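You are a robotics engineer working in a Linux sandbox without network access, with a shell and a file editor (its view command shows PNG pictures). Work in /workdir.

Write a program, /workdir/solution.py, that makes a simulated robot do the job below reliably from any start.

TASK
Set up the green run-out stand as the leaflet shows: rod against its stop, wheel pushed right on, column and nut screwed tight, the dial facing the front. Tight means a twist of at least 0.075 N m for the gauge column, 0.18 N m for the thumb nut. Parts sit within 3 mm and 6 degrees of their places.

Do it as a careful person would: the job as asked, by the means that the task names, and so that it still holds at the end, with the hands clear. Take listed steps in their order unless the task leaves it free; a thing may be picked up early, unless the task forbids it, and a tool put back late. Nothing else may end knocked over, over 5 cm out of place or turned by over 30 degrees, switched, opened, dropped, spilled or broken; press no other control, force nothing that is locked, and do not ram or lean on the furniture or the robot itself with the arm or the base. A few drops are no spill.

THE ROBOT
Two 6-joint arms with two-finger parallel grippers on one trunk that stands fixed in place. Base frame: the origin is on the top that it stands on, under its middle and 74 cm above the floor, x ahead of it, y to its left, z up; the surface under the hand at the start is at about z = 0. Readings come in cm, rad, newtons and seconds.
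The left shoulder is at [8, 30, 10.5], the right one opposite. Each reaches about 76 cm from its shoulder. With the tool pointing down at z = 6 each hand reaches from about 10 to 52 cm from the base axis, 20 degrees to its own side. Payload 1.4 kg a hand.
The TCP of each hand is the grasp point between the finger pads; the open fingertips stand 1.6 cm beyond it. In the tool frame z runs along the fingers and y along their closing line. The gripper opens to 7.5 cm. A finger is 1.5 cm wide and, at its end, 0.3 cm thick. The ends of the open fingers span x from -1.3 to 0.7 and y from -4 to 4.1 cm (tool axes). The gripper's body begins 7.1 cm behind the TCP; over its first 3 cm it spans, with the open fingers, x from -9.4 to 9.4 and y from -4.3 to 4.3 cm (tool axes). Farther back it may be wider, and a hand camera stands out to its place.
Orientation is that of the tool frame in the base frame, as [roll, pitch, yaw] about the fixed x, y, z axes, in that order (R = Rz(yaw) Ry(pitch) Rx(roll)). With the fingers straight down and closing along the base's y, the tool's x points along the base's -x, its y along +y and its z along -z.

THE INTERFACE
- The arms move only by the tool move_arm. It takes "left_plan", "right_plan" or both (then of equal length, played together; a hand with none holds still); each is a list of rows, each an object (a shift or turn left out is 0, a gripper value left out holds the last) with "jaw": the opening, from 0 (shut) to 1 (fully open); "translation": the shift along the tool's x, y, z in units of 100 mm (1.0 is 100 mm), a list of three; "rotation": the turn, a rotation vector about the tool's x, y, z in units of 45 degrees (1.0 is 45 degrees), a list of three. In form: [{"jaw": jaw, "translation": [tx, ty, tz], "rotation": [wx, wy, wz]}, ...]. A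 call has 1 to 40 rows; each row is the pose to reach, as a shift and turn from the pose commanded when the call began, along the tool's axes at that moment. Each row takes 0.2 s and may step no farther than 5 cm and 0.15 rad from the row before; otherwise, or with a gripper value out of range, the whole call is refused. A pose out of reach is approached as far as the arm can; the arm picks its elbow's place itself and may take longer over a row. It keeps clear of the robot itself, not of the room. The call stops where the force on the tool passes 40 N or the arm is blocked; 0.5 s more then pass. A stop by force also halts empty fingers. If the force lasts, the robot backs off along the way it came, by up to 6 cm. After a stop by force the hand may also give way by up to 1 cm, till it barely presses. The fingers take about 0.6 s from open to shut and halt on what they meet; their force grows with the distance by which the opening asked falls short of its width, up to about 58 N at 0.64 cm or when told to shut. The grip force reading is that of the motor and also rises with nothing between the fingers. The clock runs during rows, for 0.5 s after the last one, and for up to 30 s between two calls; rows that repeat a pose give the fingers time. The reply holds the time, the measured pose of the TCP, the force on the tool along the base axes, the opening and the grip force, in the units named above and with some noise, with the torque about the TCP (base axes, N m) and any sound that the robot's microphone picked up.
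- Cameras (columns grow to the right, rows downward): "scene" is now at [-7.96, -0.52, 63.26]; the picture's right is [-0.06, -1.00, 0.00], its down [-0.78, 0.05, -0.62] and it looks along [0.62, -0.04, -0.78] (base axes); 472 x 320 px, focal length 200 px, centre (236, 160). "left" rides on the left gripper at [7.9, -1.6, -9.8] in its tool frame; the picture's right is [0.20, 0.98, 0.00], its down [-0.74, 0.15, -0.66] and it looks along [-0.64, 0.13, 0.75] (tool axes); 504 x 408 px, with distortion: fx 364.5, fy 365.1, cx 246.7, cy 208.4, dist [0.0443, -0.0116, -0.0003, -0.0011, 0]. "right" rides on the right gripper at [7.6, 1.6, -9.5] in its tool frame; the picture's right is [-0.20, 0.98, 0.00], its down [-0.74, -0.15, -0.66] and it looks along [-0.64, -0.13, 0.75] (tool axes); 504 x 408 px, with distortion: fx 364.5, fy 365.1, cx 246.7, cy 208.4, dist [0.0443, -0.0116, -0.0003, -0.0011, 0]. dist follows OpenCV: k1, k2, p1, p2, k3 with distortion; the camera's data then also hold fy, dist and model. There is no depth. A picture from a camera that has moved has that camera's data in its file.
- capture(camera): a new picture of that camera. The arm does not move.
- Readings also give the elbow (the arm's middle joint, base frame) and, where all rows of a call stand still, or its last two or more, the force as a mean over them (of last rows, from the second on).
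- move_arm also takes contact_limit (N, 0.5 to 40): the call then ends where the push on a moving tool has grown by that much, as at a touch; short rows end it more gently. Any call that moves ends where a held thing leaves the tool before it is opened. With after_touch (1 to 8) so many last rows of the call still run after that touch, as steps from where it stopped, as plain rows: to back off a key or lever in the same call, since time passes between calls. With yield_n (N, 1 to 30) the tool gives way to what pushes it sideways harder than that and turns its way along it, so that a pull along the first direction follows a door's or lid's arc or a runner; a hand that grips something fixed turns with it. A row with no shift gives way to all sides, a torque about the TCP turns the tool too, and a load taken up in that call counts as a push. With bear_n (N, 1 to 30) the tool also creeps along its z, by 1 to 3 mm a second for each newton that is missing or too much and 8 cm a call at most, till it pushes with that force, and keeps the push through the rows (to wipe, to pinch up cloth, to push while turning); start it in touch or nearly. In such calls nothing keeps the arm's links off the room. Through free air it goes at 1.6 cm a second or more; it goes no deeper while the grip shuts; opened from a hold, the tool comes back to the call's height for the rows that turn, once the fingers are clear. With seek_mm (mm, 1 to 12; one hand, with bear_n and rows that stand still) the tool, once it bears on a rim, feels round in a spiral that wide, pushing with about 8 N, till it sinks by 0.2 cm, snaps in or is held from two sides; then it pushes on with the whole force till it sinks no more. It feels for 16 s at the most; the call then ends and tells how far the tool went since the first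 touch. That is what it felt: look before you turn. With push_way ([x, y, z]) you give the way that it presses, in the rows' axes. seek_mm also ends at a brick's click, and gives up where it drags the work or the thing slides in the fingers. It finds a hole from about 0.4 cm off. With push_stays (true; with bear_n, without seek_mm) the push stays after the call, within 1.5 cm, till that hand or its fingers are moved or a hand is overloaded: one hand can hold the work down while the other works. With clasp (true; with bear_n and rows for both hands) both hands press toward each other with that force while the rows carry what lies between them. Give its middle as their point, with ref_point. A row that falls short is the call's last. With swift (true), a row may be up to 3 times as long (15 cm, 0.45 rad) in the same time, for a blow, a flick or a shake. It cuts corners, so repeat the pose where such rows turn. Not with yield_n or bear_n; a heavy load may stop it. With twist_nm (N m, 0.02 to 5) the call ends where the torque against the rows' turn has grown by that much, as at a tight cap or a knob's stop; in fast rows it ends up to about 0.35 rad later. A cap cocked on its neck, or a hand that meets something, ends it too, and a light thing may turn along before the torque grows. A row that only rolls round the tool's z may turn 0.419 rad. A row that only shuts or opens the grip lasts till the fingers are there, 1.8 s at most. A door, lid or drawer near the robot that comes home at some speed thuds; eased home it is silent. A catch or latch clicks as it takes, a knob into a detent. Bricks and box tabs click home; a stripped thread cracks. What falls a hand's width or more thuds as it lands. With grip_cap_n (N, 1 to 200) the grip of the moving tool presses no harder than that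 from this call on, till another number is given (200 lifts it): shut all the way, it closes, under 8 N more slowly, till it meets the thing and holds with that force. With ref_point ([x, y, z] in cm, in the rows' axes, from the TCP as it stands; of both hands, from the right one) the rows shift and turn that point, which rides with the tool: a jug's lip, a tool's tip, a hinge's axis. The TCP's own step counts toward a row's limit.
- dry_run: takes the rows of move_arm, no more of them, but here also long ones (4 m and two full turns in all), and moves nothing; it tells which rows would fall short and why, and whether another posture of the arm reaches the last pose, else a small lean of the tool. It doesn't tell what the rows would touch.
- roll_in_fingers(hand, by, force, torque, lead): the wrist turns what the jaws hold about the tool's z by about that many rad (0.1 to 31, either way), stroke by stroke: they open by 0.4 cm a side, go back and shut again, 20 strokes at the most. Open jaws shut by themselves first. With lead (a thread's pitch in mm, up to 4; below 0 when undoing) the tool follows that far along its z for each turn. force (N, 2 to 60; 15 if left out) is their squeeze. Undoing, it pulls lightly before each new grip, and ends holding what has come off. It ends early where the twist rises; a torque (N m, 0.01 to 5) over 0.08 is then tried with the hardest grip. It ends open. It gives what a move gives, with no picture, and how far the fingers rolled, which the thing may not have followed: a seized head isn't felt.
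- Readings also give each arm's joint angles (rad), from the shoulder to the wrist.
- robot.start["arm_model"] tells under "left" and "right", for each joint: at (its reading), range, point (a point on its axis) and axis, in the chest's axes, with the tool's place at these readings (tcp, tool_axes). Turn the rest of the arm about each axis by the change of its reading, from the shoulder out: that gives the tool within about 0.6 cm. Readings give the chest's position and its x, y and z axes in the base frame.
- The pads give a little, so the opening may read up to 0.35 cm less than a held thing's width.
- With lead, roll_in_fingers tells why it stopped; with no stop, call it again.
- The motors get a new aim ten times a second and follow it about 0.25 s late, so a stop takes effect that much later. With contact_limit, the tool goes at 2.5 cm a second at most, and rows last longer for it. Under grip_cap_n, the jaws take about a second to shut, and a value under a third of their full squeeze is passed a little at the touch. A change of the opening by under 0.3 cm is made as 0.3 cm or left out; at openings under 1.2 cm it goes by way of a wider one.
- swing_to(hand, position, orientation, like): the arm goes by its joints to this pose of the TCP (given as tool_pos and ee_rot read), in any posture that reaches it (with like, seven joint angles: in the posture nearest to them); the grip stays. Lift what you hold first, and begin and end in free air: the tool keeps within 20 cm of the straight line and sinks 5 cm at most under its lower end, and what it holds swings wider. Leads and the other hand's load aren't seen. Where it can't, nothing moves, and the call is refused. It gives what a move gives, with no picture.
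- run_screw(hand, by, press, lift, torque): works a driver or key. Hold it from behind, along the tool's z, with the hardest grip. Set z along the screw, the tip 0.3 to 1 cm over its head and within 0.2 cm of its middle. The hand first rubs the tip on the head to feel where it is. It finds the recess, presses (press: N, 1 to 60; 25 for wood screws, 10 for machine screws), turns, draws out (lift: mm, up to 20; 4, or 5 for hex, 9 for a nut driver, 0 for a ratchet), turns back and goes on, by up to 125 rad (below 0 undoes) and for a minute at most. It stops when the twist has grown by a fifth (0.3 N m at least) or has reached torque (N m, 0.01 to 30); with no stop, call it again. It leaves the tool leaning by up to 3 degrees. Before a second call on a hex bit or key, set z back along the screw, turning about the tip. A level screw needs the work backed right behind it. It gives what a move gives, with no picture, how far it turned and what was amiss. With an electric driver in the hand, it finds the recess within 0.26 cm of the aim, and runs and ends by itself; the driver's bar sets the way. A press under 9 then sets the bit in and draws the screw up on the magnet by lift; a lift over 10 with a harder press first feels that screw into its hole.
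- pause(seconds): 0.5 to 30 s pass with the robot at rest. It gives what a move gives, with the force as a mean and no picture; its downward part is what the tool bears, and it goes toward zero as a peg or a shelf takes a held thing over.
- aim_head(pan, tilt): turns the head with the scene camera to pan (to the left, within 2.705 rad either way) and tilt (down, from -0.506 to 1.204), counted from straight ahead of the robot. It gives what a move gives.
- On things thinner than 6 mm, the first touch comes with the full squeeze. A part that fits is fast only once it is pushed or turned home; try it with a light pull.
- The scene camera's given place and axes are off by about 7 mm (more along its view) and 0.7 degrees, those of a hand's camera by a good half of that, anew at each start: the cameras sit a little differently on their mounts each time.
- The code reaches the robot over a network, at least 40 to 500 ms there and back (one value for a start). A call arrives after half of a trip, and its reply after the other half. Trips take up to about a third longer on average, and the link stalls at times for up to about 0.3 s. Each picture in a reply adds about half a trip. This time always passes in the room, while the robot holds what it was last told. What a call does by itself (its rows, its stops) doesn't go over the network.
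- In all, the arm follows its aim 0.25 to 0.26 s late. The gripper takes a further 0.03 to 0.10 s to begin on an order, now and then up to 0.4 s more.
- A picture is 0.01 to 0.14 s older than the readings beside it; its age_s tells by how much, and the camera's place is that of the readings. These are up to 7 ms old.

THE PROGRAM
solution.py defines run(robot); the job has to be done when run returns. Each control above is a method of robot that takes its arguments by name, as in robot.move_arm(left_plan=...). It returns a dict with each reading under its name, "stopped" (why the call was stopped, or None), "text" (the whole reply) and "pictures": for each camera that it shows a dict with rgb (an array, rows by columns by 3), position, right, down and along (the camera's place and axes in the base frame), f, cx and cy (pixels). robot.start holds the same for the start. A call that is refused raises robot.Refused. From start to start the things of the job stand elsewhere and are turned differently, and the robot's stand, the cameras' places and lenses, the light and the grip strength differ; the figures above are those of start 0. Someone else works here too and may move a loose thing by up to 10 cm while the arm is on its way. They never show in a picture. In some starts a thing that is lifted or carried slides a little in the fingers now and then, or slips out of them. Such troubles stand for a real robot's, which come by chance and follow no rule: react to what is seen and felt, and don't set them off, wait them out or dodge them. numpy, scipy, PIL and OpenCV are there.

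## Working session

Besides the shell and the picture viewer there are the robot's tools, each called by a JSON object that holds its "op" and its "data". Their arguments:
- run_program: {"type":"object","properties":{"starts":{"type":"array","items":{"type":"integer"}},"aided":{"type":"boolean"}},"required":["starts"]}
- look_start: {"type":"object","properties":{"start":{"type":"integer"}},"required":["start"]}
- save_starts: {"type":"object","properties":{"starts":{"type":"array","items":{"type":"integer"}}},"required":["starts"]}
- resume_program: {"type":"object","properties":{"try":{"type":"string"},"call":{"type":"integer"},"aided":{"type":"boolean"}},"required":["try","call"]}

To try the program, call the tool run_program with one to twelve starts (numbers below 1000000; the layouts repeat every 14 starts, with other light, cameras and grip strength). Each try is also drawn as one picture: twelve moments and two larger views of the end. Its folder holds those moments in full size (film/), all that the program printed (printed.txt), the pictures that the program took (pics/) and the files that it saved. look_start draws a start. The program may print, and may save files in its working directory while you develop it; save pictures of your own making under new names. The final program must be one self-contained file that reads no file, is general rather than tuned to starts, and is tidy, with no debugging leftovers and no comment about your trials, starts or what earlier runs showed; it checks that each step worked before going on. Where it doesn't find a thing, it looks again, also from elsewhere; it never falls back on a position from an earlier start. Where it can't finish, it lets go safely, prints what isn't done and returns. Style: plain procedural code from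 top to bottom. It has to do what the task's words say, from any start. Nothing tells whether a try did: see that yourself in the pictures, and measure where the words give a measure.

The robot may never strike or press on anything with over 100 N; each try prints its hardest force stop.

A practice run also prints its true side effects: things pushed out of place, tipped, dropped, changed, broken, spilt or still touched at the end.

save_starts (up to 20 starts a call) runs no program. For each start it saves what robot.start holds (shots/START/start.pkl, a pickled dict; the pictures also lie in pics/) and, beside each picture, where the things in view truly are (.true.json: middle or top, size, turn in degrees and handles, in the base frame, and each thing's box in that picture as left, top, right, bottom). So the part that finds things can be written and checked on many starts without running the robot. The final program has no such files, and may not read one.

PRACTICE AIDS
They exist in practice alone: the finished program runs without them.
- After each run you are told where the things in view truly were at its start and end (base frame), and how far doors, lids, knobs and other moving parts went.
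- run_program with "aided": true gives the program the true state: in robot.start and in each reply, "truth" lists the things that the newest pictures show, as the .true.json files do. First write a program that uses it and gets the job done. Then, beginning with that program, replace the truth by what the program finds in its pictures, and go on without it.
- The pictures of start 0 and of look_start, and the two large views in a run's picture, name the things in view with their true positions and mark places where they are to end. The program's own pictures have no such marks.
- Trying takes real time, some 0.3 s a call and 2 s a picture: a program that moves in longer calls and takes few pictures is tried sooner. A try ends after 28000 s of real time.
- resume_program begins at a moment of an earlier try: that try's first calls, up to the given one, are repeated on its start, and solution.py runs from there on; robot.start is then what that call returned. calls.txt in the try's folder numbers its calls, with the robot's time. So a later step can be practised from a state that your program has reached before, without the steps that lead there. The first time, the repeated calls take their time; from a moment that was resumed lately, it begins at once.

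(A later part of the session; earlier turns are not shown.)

View /workdir/tmp/a.png

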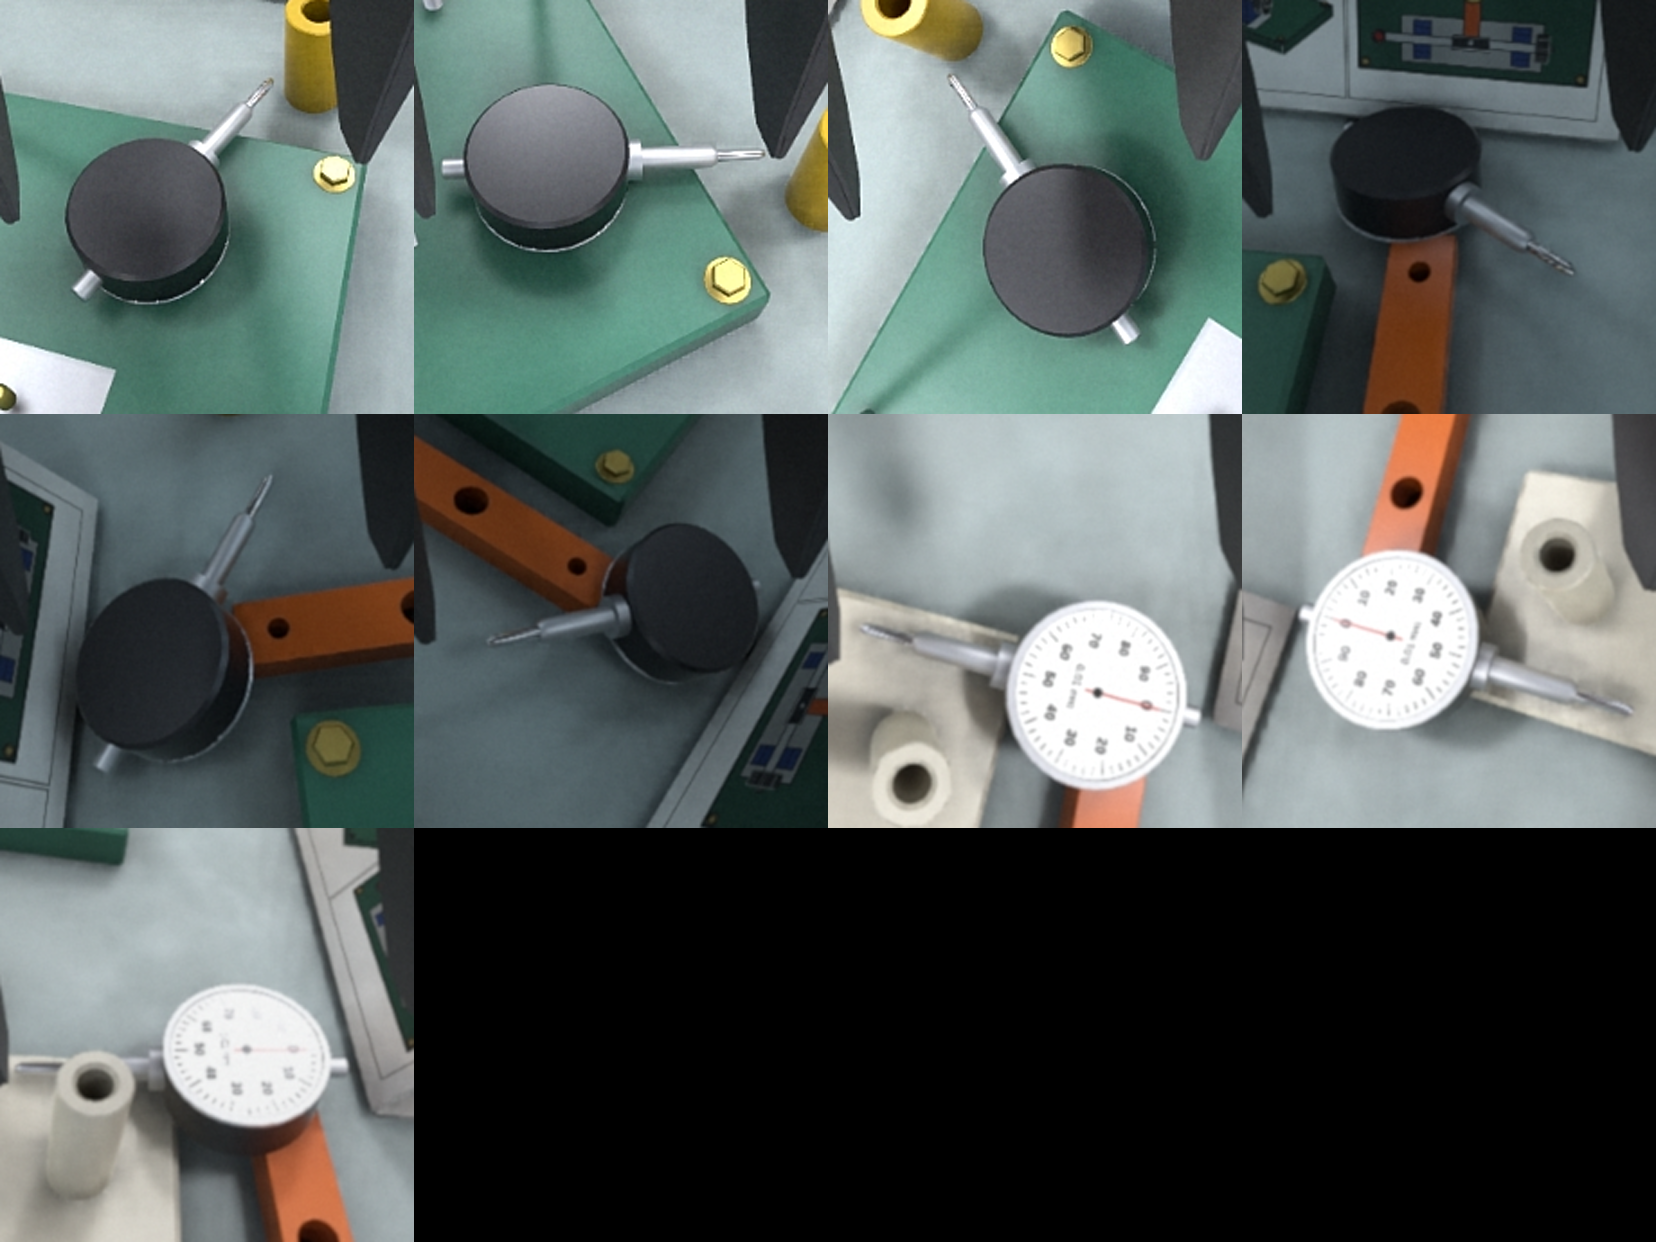

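```bash
mkdir -p /workdir/src; cd /workdir/src; cat > s1_frames.py <<'E'
"""Set up the run-out stand as its leaflet shows.

The hand cameras find the stand, and the stand then serves as the target that
calibrates both arms. Every part is found by matching its edges, picked up, measured
in the hand, steered onto its seat under both cameras and checked there.

Lengths are in cm. Poses are 4 x 4 matrices in the stand's frame: the origin is on
the table under the middle of the steel plate, x runs to the back, y to the left.
"""
import cv2
import numpy as np
from scipy.spatial import ConvexHull
from scipy.spatial.transform import Rotation

cv2.setNumThreads(1)
X, Y, Z = np.eye(3)
SAME = np.eye(4)
SIDE = {"left": 1.0, "right": -1.0}
OTHER = {"left": "right", "right": "left"}
RANDOM = np.random.default_rng(0)


class Trouble(Exception):
    """A step did not go as planned."""


# ---------------------------------------------------------------- poses

def frame(axes=np.eye(3), place=(0, 0, 0)):
    axes, place = np.asarray(axes, float), np.asarray(place, float)
    pose = np.zeros(np.broadcast_shapes(axes.shape[:-2], place.shape[:-1]) + (4, 4))
    pose[..., :3, :3], pose[..., :3, 3], pose[..., 3, 3] = axes, place, 1
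    return pose


def at(x, y, z=0):
    return frame(place=np.stack(np.broadcast_arrays(x, y, z), -1))


def turn(axis, angle):
    """The turn about a unit axis, for one angle or many."""
    angle = np.asarray(angle, float)[..., None, None]
    x, y, z = axis
    cross = np.array([[0, -z, y], [z, 0, -x], [-y, x, 0]])
    return frame(np.eye(3) + np.sin(angle) * cross + (1 - np.cos(angle)) * (cross @ cross))


def inv(pose):
    axes = np.swapaxes(pose[..., :3, :3], -1, -2)
    return frame(axes, -(axes @ pose[..., :3, 3:])[..., 0])


def apply(pose, points):
    points = np.asarray(points, float)
    place = pose[..., None, :3, 3] if pose.ndim > 2 and points.ndim > 1 else pose[..., :3, 3]
    return points @ np.swapaxes(pose[..., :3, :3], -1, -2) + place


def twist(step):
    """The pose that shifts by step[:3] and turns by the rotation vector step[3:]."""
    step = np.asarray(step, float)
    return frame(Rotation.from_rotvec(step[..., 3:6]).as_matrix(), step[..., :3])


def untwist(pose):
    return np.concatenate([pose[..., :3, 3], Rotation.from_matrix(pose[..., :3, :3]).as_rotvec()], -1)


def length(vectors):
    return np.linalg.norm(vectors, axis=-1)


def unit(vectors):
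    return vectors / np.maximum(length(vectors), 1e-12)[..., None]


def grid(*axes):
    return np.stack(np.meshgrid(*axes, indexing="ij"), -1).reshape(-1, len(axes))


def around(count):
    return np.arange(count) * 2 * np.pi / count


def between(start, end, count):
    """Poses on the straight way from start to end, the end included."""
    share = np.arange(1, count + 1)[:, None] / count
    return start @ twist(share * untwist(inv(start) @ end))


# ---------------------------------------------------------------- the arms' joints

LOW = np.array([-2.583, -1.536, 0.39, -1.536, 0.035, -2.059])
HIGH = np.array([3.019, 2.059, 3.054, 1.536, 3.107, 2.059])
UPPER_ARM, FOREARM, WRIST, TOOL = 26.4, (-6, 0, 24.5), 7.4, (4.4, 0, 16.63)
DOWN = frame(np.diag([-1.0, 1, -1]))

ARM = {}  # for each hand: its calibration, its last readings and what it holds


def chain(hand, q):
    """The frames of the links and of the tool, seen from the arm's foot."""
    side = SIDE[hand]
    links = [at(0, 0, 10.5) @ turn(Z, -side * q[..., 0])]
    for offset, axis, angle in (((2, 0, 0), Y, q[..., 1]), ((0, 0, UPPER_ARM), Y, q[..., 2]),
                                (FOREARM, Y, q[..., 3]), ((0, 0, WRIST), X, side * (np.pi / 2 - q[..., 4])),
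                                ((0, 0, 0), Z, -side * q[..., 5])):
        links.append(links[-1] @ at(*offset) @ turn(axis, angle))
    return links + [links[-1] @ at(*TOOL)]


def solve(hand, pose):
    """The joint angles for a tool pose seen from the arm's foot; a straight elbow if it is too far."""
    side = SIDE[hand]
    wrist = pose[..., :3, 3] - pose[..., :3, :3] @ np.array(TOOL) - (0, 0, 10.5)
    swing = np.arctan2(wrist[..., 1], wrist[..., 0])
    local = turn(Z, -swing) @ pose
    pitch = np.arctan2(local[..., 0, 2], local[..., 2, 2]) % (2 * np.pi)
    lean = -np.arcsin(np.clip(local[..., 1, 2], -1, 1))
    rest = turn(X, -lean) @ turn(Y, -pitch) @ local
    out = length(wrist[..., :2]) - 2 - WRIST * np.sin(pitch)
    up = wrist[..., 2] - WRIST * np.cos(pitch)
    first, second = UPPER_ARM, length(FOREARM)
    bend = np.arccos(np.clip((out ** 2 + up ** 2 - first ** 2 - second ** 2) / (2 * first * second), -1, 1))
    shoulder = np.arctan2(out, up) - np.arctan2(second * np.sin(bend), first + second * np.cos(bend))
    elbow = bend + np.arctan2(-FOREARM[0], FOREARM[2])
    return np.stack([-side * swing, shoulder, elbow, pitch - shoulder - elbow, np.pi / 2 - side * lean,
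                     -side * np.arctan2(rest[..., 1, 0], rest[..., 0, 0])], -1)


def foot(hand):
    return at(6, 30 * SIDE[hand])


def tool_at(hand, q):
    """Where the tool truly is when the joints read q."""
    arm = ARM[hand]
    return arm["foot"] @ chain(hand, q + arm["offset"])[-1] @ arm["tip"]


def joints_for(hand, pose):
    """What the joints read when the tool truly is at a pose."""
    arm = ARM[hand]
    return solve(hand, inv(arm["foot"]) @ pose @ inv(arm["tip"])) - arm["offset"]


def leeway(hand, q):
    """How far the joints are from the nearest limit, as read and in truth."""
    offset = ARM[hand]["offset"]
    return np.minimum(q + np.minimum(offset, 0) - LOW, HIGH - q - np.maximum(offset, 0)).min(-1)


def tool(hand):
    return tool_at(hand, ARM[hand]["q"])


E
cat > s2_shapes.py <<'E'
# ---------------------------------------------------------------- shapes
# A shape holds points on its edges with their directions, cones whose outlines
# depend on the viewpoint, and convex solids that hide things and are in the way.

def shape(points=(), directions=(), faces=np.zeros(6), cones=(), solids=(), pose=SAME):
    points = apply(pose, np.reshape(points, (-1, 3)))
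    planes, bounds = [], []
    for corners in (apply(pose, solid) for solid in solids):
        sides = ConvexHull(corners).equations
        sides = sides[np.unique(sides.round(4) + 0, axis=0, return_index=True)[1]]
        planes.append(np.resize(sides, (20, 4)))
        middle = (corners.min(0) + corners.max(0)) / 2
        bounds.append([*middle, length(corners - middle).max()])
    cones = [[*apply(pose, z0 * Z), *apply(pose, z1 * Z), r0, r1] for r0, z0, r1, z1 in cones]
    return {"points": points, "directions": np.reshape(directions, (-1, 3)) @ pose[:3, :3].T,
            "faces": np.tile(faces, (len(points), 1)), "cones": np.reshape(cones, (-1, 8)),
            "planes": np.reshape(planes, (-1, 20, 4)), "bounds": np.reshape(bounds, (-1, 4))}


def join(*shapes):
    return {key: np.concatenate([each[key] for each in shapes]) for key in shapes[0]}


def solids(form, pose=SAME):
    """The solids of a shape that stands at a pose."""
    return {"planes": form["planes"] @ inv(pose),
            "bounds": np.c_[apply(pose, form["bounds"][:, :3]), form["bounds"][:, 3]]}


def line(start, end, step=0.3, faces=np.zeros(6)):
    """A straight edge. Given the normals of its two faces, it counts only as an outline."""
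    way = np.subtract(end, start)
    count = max(1, int(round(length(way), 1) / step + 0.01))
    return shape(start + np.outer((np.arange(count) + 0.5) / count, way), np.tile(unit(way), (count, 1)), faces)


def circle(radius, z, count):
    return apply(turn(Z, around(count)), (radius, 0, z))


def ring(radius, z, pose=SAME):
    count = int(np.clip(round(radius, 1) * 20 + 0.1, 12, 48))
    return shape(circle(radius, z, count), np.cross(Z, circle(1, 0, count)), pose=pose)


def lathe(profile, pose=SAME, smooth=()):
    """A turned body from (radius, z) pairs; those listed as smooth show no ring."""
    cones = [(*a, *b) for a, b in zip(profile, profile[1:]) if abs(a[1] - b[1]) > 1e-6]
    bodies = [np.r_[circle(0.98 * r0, z0, 16), circle(0.98 * r1, z1, 16)] for r0, z0, r1, z1 in cones]
    rings = [ring(radius, z, pose) for i, (radius, z) in enumerate(profile) if i not in smooth]
    return join(shape(cones=cones, solids=bodies, pose=pose), *rings)


def prism(outline, z0, z1, pose=SAME, step=0.3, pieces=(slice(None),)):
    """An outline drawn out along z; pieces name the corners of its convex parts."""
    low, high = (apply(pose, [(*corner, z) for corner in outline]) for z in (z0, z1))
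    pairs = [*zip(low, np.roll(low, 1, 0)), *zip(high, np.roll(high, 1, 0)), *zip(low, high)]
    return join(shape(solids=[np.r_[low[i], high[i]] for i in pieces]), *[line(a, b, step) for a, b in pairs])


def box(x0, x1, y0, y1, z0, z1, pose=SAME, step=0.3):
    return prism([(x0, y0), (x1, y0), (x1, y1), (x0, y1)], z0, z1, pose, step)


def slab(x, half_x, half_y, height, chamfer):
    """A plate on the table with chamfered edges."""
    edges, corners = [], []
    for out, far, wide in ((X, half_x, half_y), (-X, half_x, half_y), (Y, half_y, half_x), (-Y, half_y, half_x)):
        along = np.cross(Z, out) * (wide - chamfer)
        for reach, z, faces in ((far - chamfer, height, np.r_[Z, out + Z]), (far, height - chamfer, np.r_[out + Z, out]),
                                (far, chamfer, np.r_[out, out - Z])):
            middle = x * X + reach * out + z * Z
            edges.append(line(middle - along, middle + along, 0.6, faces))
            corners += [middle - along, middle + along]
    return join(shape(solids=[corners]), *edges)


def edges(form, eye):
    """Edge points and directions of a shape seen from eye (in the shape's frame), outlines included."""
    points, directions = [form["points"]], [form["directions"]]
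    for cone in form["cones"]:
        low, high, (r0, r1) = cone[:3], cone[3:6], cone[6:]
        height, axis = length(high - low), unit(high - low)
        level = (eye - low) @ axis
        out = eye - low - level * axis
        near = np.clip((r0 + (r1 - r0) * level / height) / max(length(out), 1e-6), -1, 1)
        count = max(1, int(round(height, 1) / 0.25 + 0.01))
        for side in (1, -1):
            radial = near * unit(out) + side * np.sqrt(1 - near ** 2) * np.cross(axis, unit(out))
            start, end = low + r0 * radial, high + r1 * radial
            points.append(start + np.outer((np.arange(count) + 0.5) / count, end - start))
            directions.append(np.tile(unit(end - start), (count, 1)))
    return np.concatenate(points), np.concatenate(directions)


def hidden(bodies, eye, points, slack=0.1):
    """Which points lie behind more than a sliver of any solid."""
    ways, far = unit(points - eye), length(points - eye)
    centres, radii = bodies["bounds"][:, :3] - eye, bodies["bounds"][:, 3]
    along = ways @ centres.T
    ray, body = np.nonzero(((centres ** 2).sum(1) - along ** 2 < radii ** 2) & (along - radii < far[:, None]))
    outside = (bodies["planes"] @ np.r_[eye, 1])[body]
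    rate = np.einsum("nkj,nj->nk", bodies["planes"][body, :, :3], ways[ray])
    cross = -outside / np.where(np.abs(rate) < 1e-7, 1e-7, rate)
    enter = np.where(rate <= -1e-7, cross, 0).max(1, initial=0)
    leave = np.where(rate > -1e-7, cross, 1e9).min(1, initial=1e9)
    result = np.zeros(len(points), bool)
    result[ray[np.minimum(leave, far[ray]) - enter > slack]] = True
    return result


def gaps(bodies, points, radii, most=3.0):
    """For each ball, the distance to the nearest solid, counted up to most."""
    flat, sizes = points.reshape(-1, 3), np.broadcast_to(radii, points.shape[:-1]).ravel()
    result, squares = np.full(len(flat), most), (flat ** 2).sum(1)
    low, high = flat.min(0) - sizes.max() - most, flat.max(0) + sizes.max() + most
    for planes, (*centre, radius) in zip(bodies["planes"], bodies["bounds"]):
        if length(np.clip(centre, low, high) - centre) < radius:
            near = np.nonzero(squares - 2 * flat @ centre + np.dot(centre, centre) < (sizes + radius + most) ** 2)[0]
            distance = (planes[:, :3] @ flat[near].T + planes[:, 3:]).max(0) - sizes[near]
            result[near] = np.minimum(result[near], distance)
    return result.reshape(points.shape[:-1])


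# ---------------------------------------------------------------- the robot's body

OPEN = 7.5
# Sections of a finger: z, from x, to x, thickness.
FINGER = np.array([(1.6, -0.45, 0.59, 0.28), (0.16, -1.75, 0.6, 0.53), (-1.2, -2.97, 0.61, 0.76),
                   (-4.7, -6.1, 0.65, 2.2), (-7.1, -9.4, 0.95, 2.3)])
FINGER_SOLID = shape(solids=[[(x, y, z) for z, x0, x1, thick in FINGER[i:i + 2] for x in (x0 - 0.1, x1 + 0.05)
                              for y in (-0.03, thick + 0.08)] for i in range(4)])
MIRROR = frame(np.diag([1.0, -1, 1]))
BALL_SIDES = unit(ConvexHull([np.roll((0, a, b * 1.618), k) for a in (1, -1) for b in (1, -1)
                              for k in range(3)]).equations[:, :3])
# Balls (x, y, z, radius) in the frames of the links; the last ones, in the left tool's frame.
LINK_BALLS = {0: [(0, 0, -6.5, 5.2), (1, 0, -1, 5.2)],
              1: [(0, 0, z, 4.3) for z in (5, 10.5, 16, 21.5)],
              2: [(0, 0, 0, 5.2)] + [(-6, 0, z, 3.8) for z in (2, 7, 12, 16.5, 21, 24.5)],
              3: [(-2, 0, 3.7, 3.8), (-3, 0, 7.4, 3.8), (1, 0, 7.4, 3.8)],
              6: [(-4.4, 0, -12.5, 3.5), (0.5, 0, -11.5, 1.6), (3, -0.6, -12, 1.4), (5.5, -1.2, -12, 1.4)]
              + [(x, y, -9, 2.1) for x in (-7.5, -4.4, -1.2) for y in (-3.9, -1.3, 1.3, 3.9)]
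              + [(x, y, z, 1.55) for x, z in ((9.4, -10), (7.8, -11.4)) for y in (-2.8, -0.7)]}
SHOULDER_BALLS, CAMERA_BALLS = 6, 4


def finger_balls(opening):
    balls = []
    for z in (1.45, 0.95, 0.35, -0.35, -1.2, -2.1, -3.1, -4.2, -5.4, -6.6):
        x0, x1, thick = (np.interp(-z, -FINGER[:, 0], FINGER[:, i]) for i in (1, 2, 3))
        count = int((x1 - x0 - thick) / max(0.55, 0.75 * thick)) + 2
        balls += [(x, side * (opening + thick) / 2, z, thick / 2) for side in (1, -1)
                  for x in np.linspace(x0 + thick / 2, x1 - thick / 2, count)]
    return np.array(balls)


def arm_balls(hand, q):
    """Centres and radii of the balls that make up an arm, without its fingers."""
    arm = ARM[hand]
    links = [arm["foot"] @ link for link in chain(hand, q + arm["offset"])]
    links[6] = links[6] @ arm["tip"] @ (SAME if hand == "left" else MIRROR)
    centres = [apply(links[i], np.array(balls)[:, :3]) for i, balls in LINK_BALLS.items()]
    return np.concatenate(centres, -2), np.concatenate([np.array(balls)[:, 3] for balls in LINK_BALLS.values()])


def ball_solids(centres, radii):
    offsets = -centres @ BALL_SIDES.T - radii[:, None]
    return {"planes": np.dstack([np.broadcast_to(BALL_SIDES, (len(radii), 20, 3)), offsets]),
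            "bounds": np.c_[centres, 1.26 * radii]}


def finger_solids(pose, opening):
    return join(*[solids(FINGER_SOLID, pose @ flip @ at(0, opening / 2)) for flip in (SAME, MIRROR)])


E
cd ..; python - <<'E'
import sys,pickle,numpy as np
exec(open('src/s1_frames.py').read()+open('src/s2_shapes.py').read())
for n in range(14):
    r=pickle.load(open(f'shots/{n}/start.pkl','rb'))
    o=[]
    for h in SIDE:
        P=frame(Rotation.from_euler('xyz',r[h+'_ee_rot']).as_matrix(),r[h+'_tool_pos']); q=np.array(r[h+'_joint angles'])[[0,1,3,4,5,6]]
        o+=[np.abs(solve(h,inv(foot(h))@P)-q).max().round(3),r[h+'_tool_pos']]
    p=r['pictures']['left']
    print(n,r['chest position'],*o,p['rgb'].shape,round(p['f'],1))
print({k:v for k,v in p.items() if k!='rgb'}); print(r['text'][:900])
E
```

```text
0 [-0.01, 0.01, 10.52] 0.001 [39.46, 29.76, 10.51] 0.002 [39.79, -29.71, 12.07] (408, 504, 3) 364.5
1 [-0.01, 0.0, 10.49] 0.001 [39.41, 29.66, 11.41] 0.001 [39.8, -29.74, 12.01] (408, 504, 3) 364.5
2 [-0.0, 0.0, 10.49] 0.001 [39.92, 29.66, 13.1] 0.004 [39.92, -29.77, 12.76] (408, 504, 3) 364.5
3 [-0.01, -0.0, 10.5] 0.002 [39.81, 29.74, 11.11] 0.001 [39.81, -29.74, 11.92] (408, 504, 3) 364.5
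4 [0.01, -0.0, 10.51] 0.001 [39.8, 29.72, 11.37] 0.001 [39.81, -29.72, 12.02] (408, 504, 3) 364.5
5 [0.0, -0.0, 10.5] 0.002 [39.66, 29.69, 11.36] 0.001 [39.78, -29.75, 12.07] (408, 504, 3) 364.5
6 [-0.01, 0.0, 10.5] 0.002 [39.69, 29.66, 11.5] 0.001 [39.72, -29.69, 12.2] (408, 504, 3) 364.5
7 [-0.01, 0.01, 10.49] 0.001 [39.72, 29.76, 10.53] 0.001 [39.8, -29.71, 12.08] (408, 504, 3) 364.5
8 [-0.01, -0.02, 10.5] 0.002 [39.68, 29.68, 11.24] 0.001 [39.85, -29.75, 11.92] (408, 504, 3) 364.5
9 [0.01, 0.01, 10.5] 0.001 [39.91, 29.73, 11.85] 0.003 [39.63, -29.7, 11.2] (408, 504, 3) 364.5
10 [0.0, -0.01, 10.5] 0.002 [39.95, 29.71, 11.95] 0.001 [39.73, -29.72, 12.22] (408, 504, 3) 364.5
11 [-0.0, 0.0, 10.51] 0.002 [39.82, 29.71, 12.26] 0.002 [39.9, -29.69, 12.82] (408, 504, 3) 364.5
12 [-0.0, 0.01, 10.49] 0.001 [18.75, 62.79, 11.59] 0.001 [39.65, -29.73, 12.41] (408, 504, 3) 364.5
13 [-0.0, -0.01, 10.49] 0.001 [39.62, 29.68, 11.97] 0.002 [39.75, -29.73, 10.48] (408, 504, 3) 364.5
{'position': array([32.14, 28.12, 21.99]), 'right': array([-0.2035,  0.979 ,  0.0026]), 'down': array([0.7561, 0.1555, 0.6357]), 'along': array([ 0.622 ,  0.1313, -0.7719]), 'f': 364.5, 'cx': 246.7, 'cy': 208.4, 'fy': 365.1, 'dist': array([ 0.0443, -0.0116, -0.0003, -0.0011,  0.    ]), 'model': 'radial', 'age_s': 0.037}
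time: 0.0
left_tool_pos: [39.62, 29.68, 11.97]
left_ee_rot: [-3.138, -0.026, 3.142]
left_ft_force: [0.8, -1.0, 0.2]
left_torque: [0.0, 0.02, -0.04]
left_grip_width: 7.51
left_gripper_force: 0.1
left_joint angles: [0.007, 0.45, 0.0, 1.297, 1.421, 1.567, 0.007]
left_elbow: [19.52, 29.89, 34.3]
right_tool_pos: [39.75, -29.73, 10.48]
right_ee_rot: [3.14, -0.021, 3.14]
right_ft_force: [0.4, 0.3, 0.2]
right_torque: [0.01, -0.02, 0.01]
right_grip_width: 7.51
right_gripper_force: 0.1
right_joint angles: [0.007, 0.449, 0.0, 1.358, 1.358, 1.569, 0.007]
right_elbow: [19.41, -29.91, 34.31]
chest position: [-0.0, -0.01, 10.49]
chest axes: [[1.0, 0.0, 0.0], [0.0, 1.0, 0.0], [0.0, 0.0, 1.0]]
head pan, tilt: [0.023, 1.086]
```

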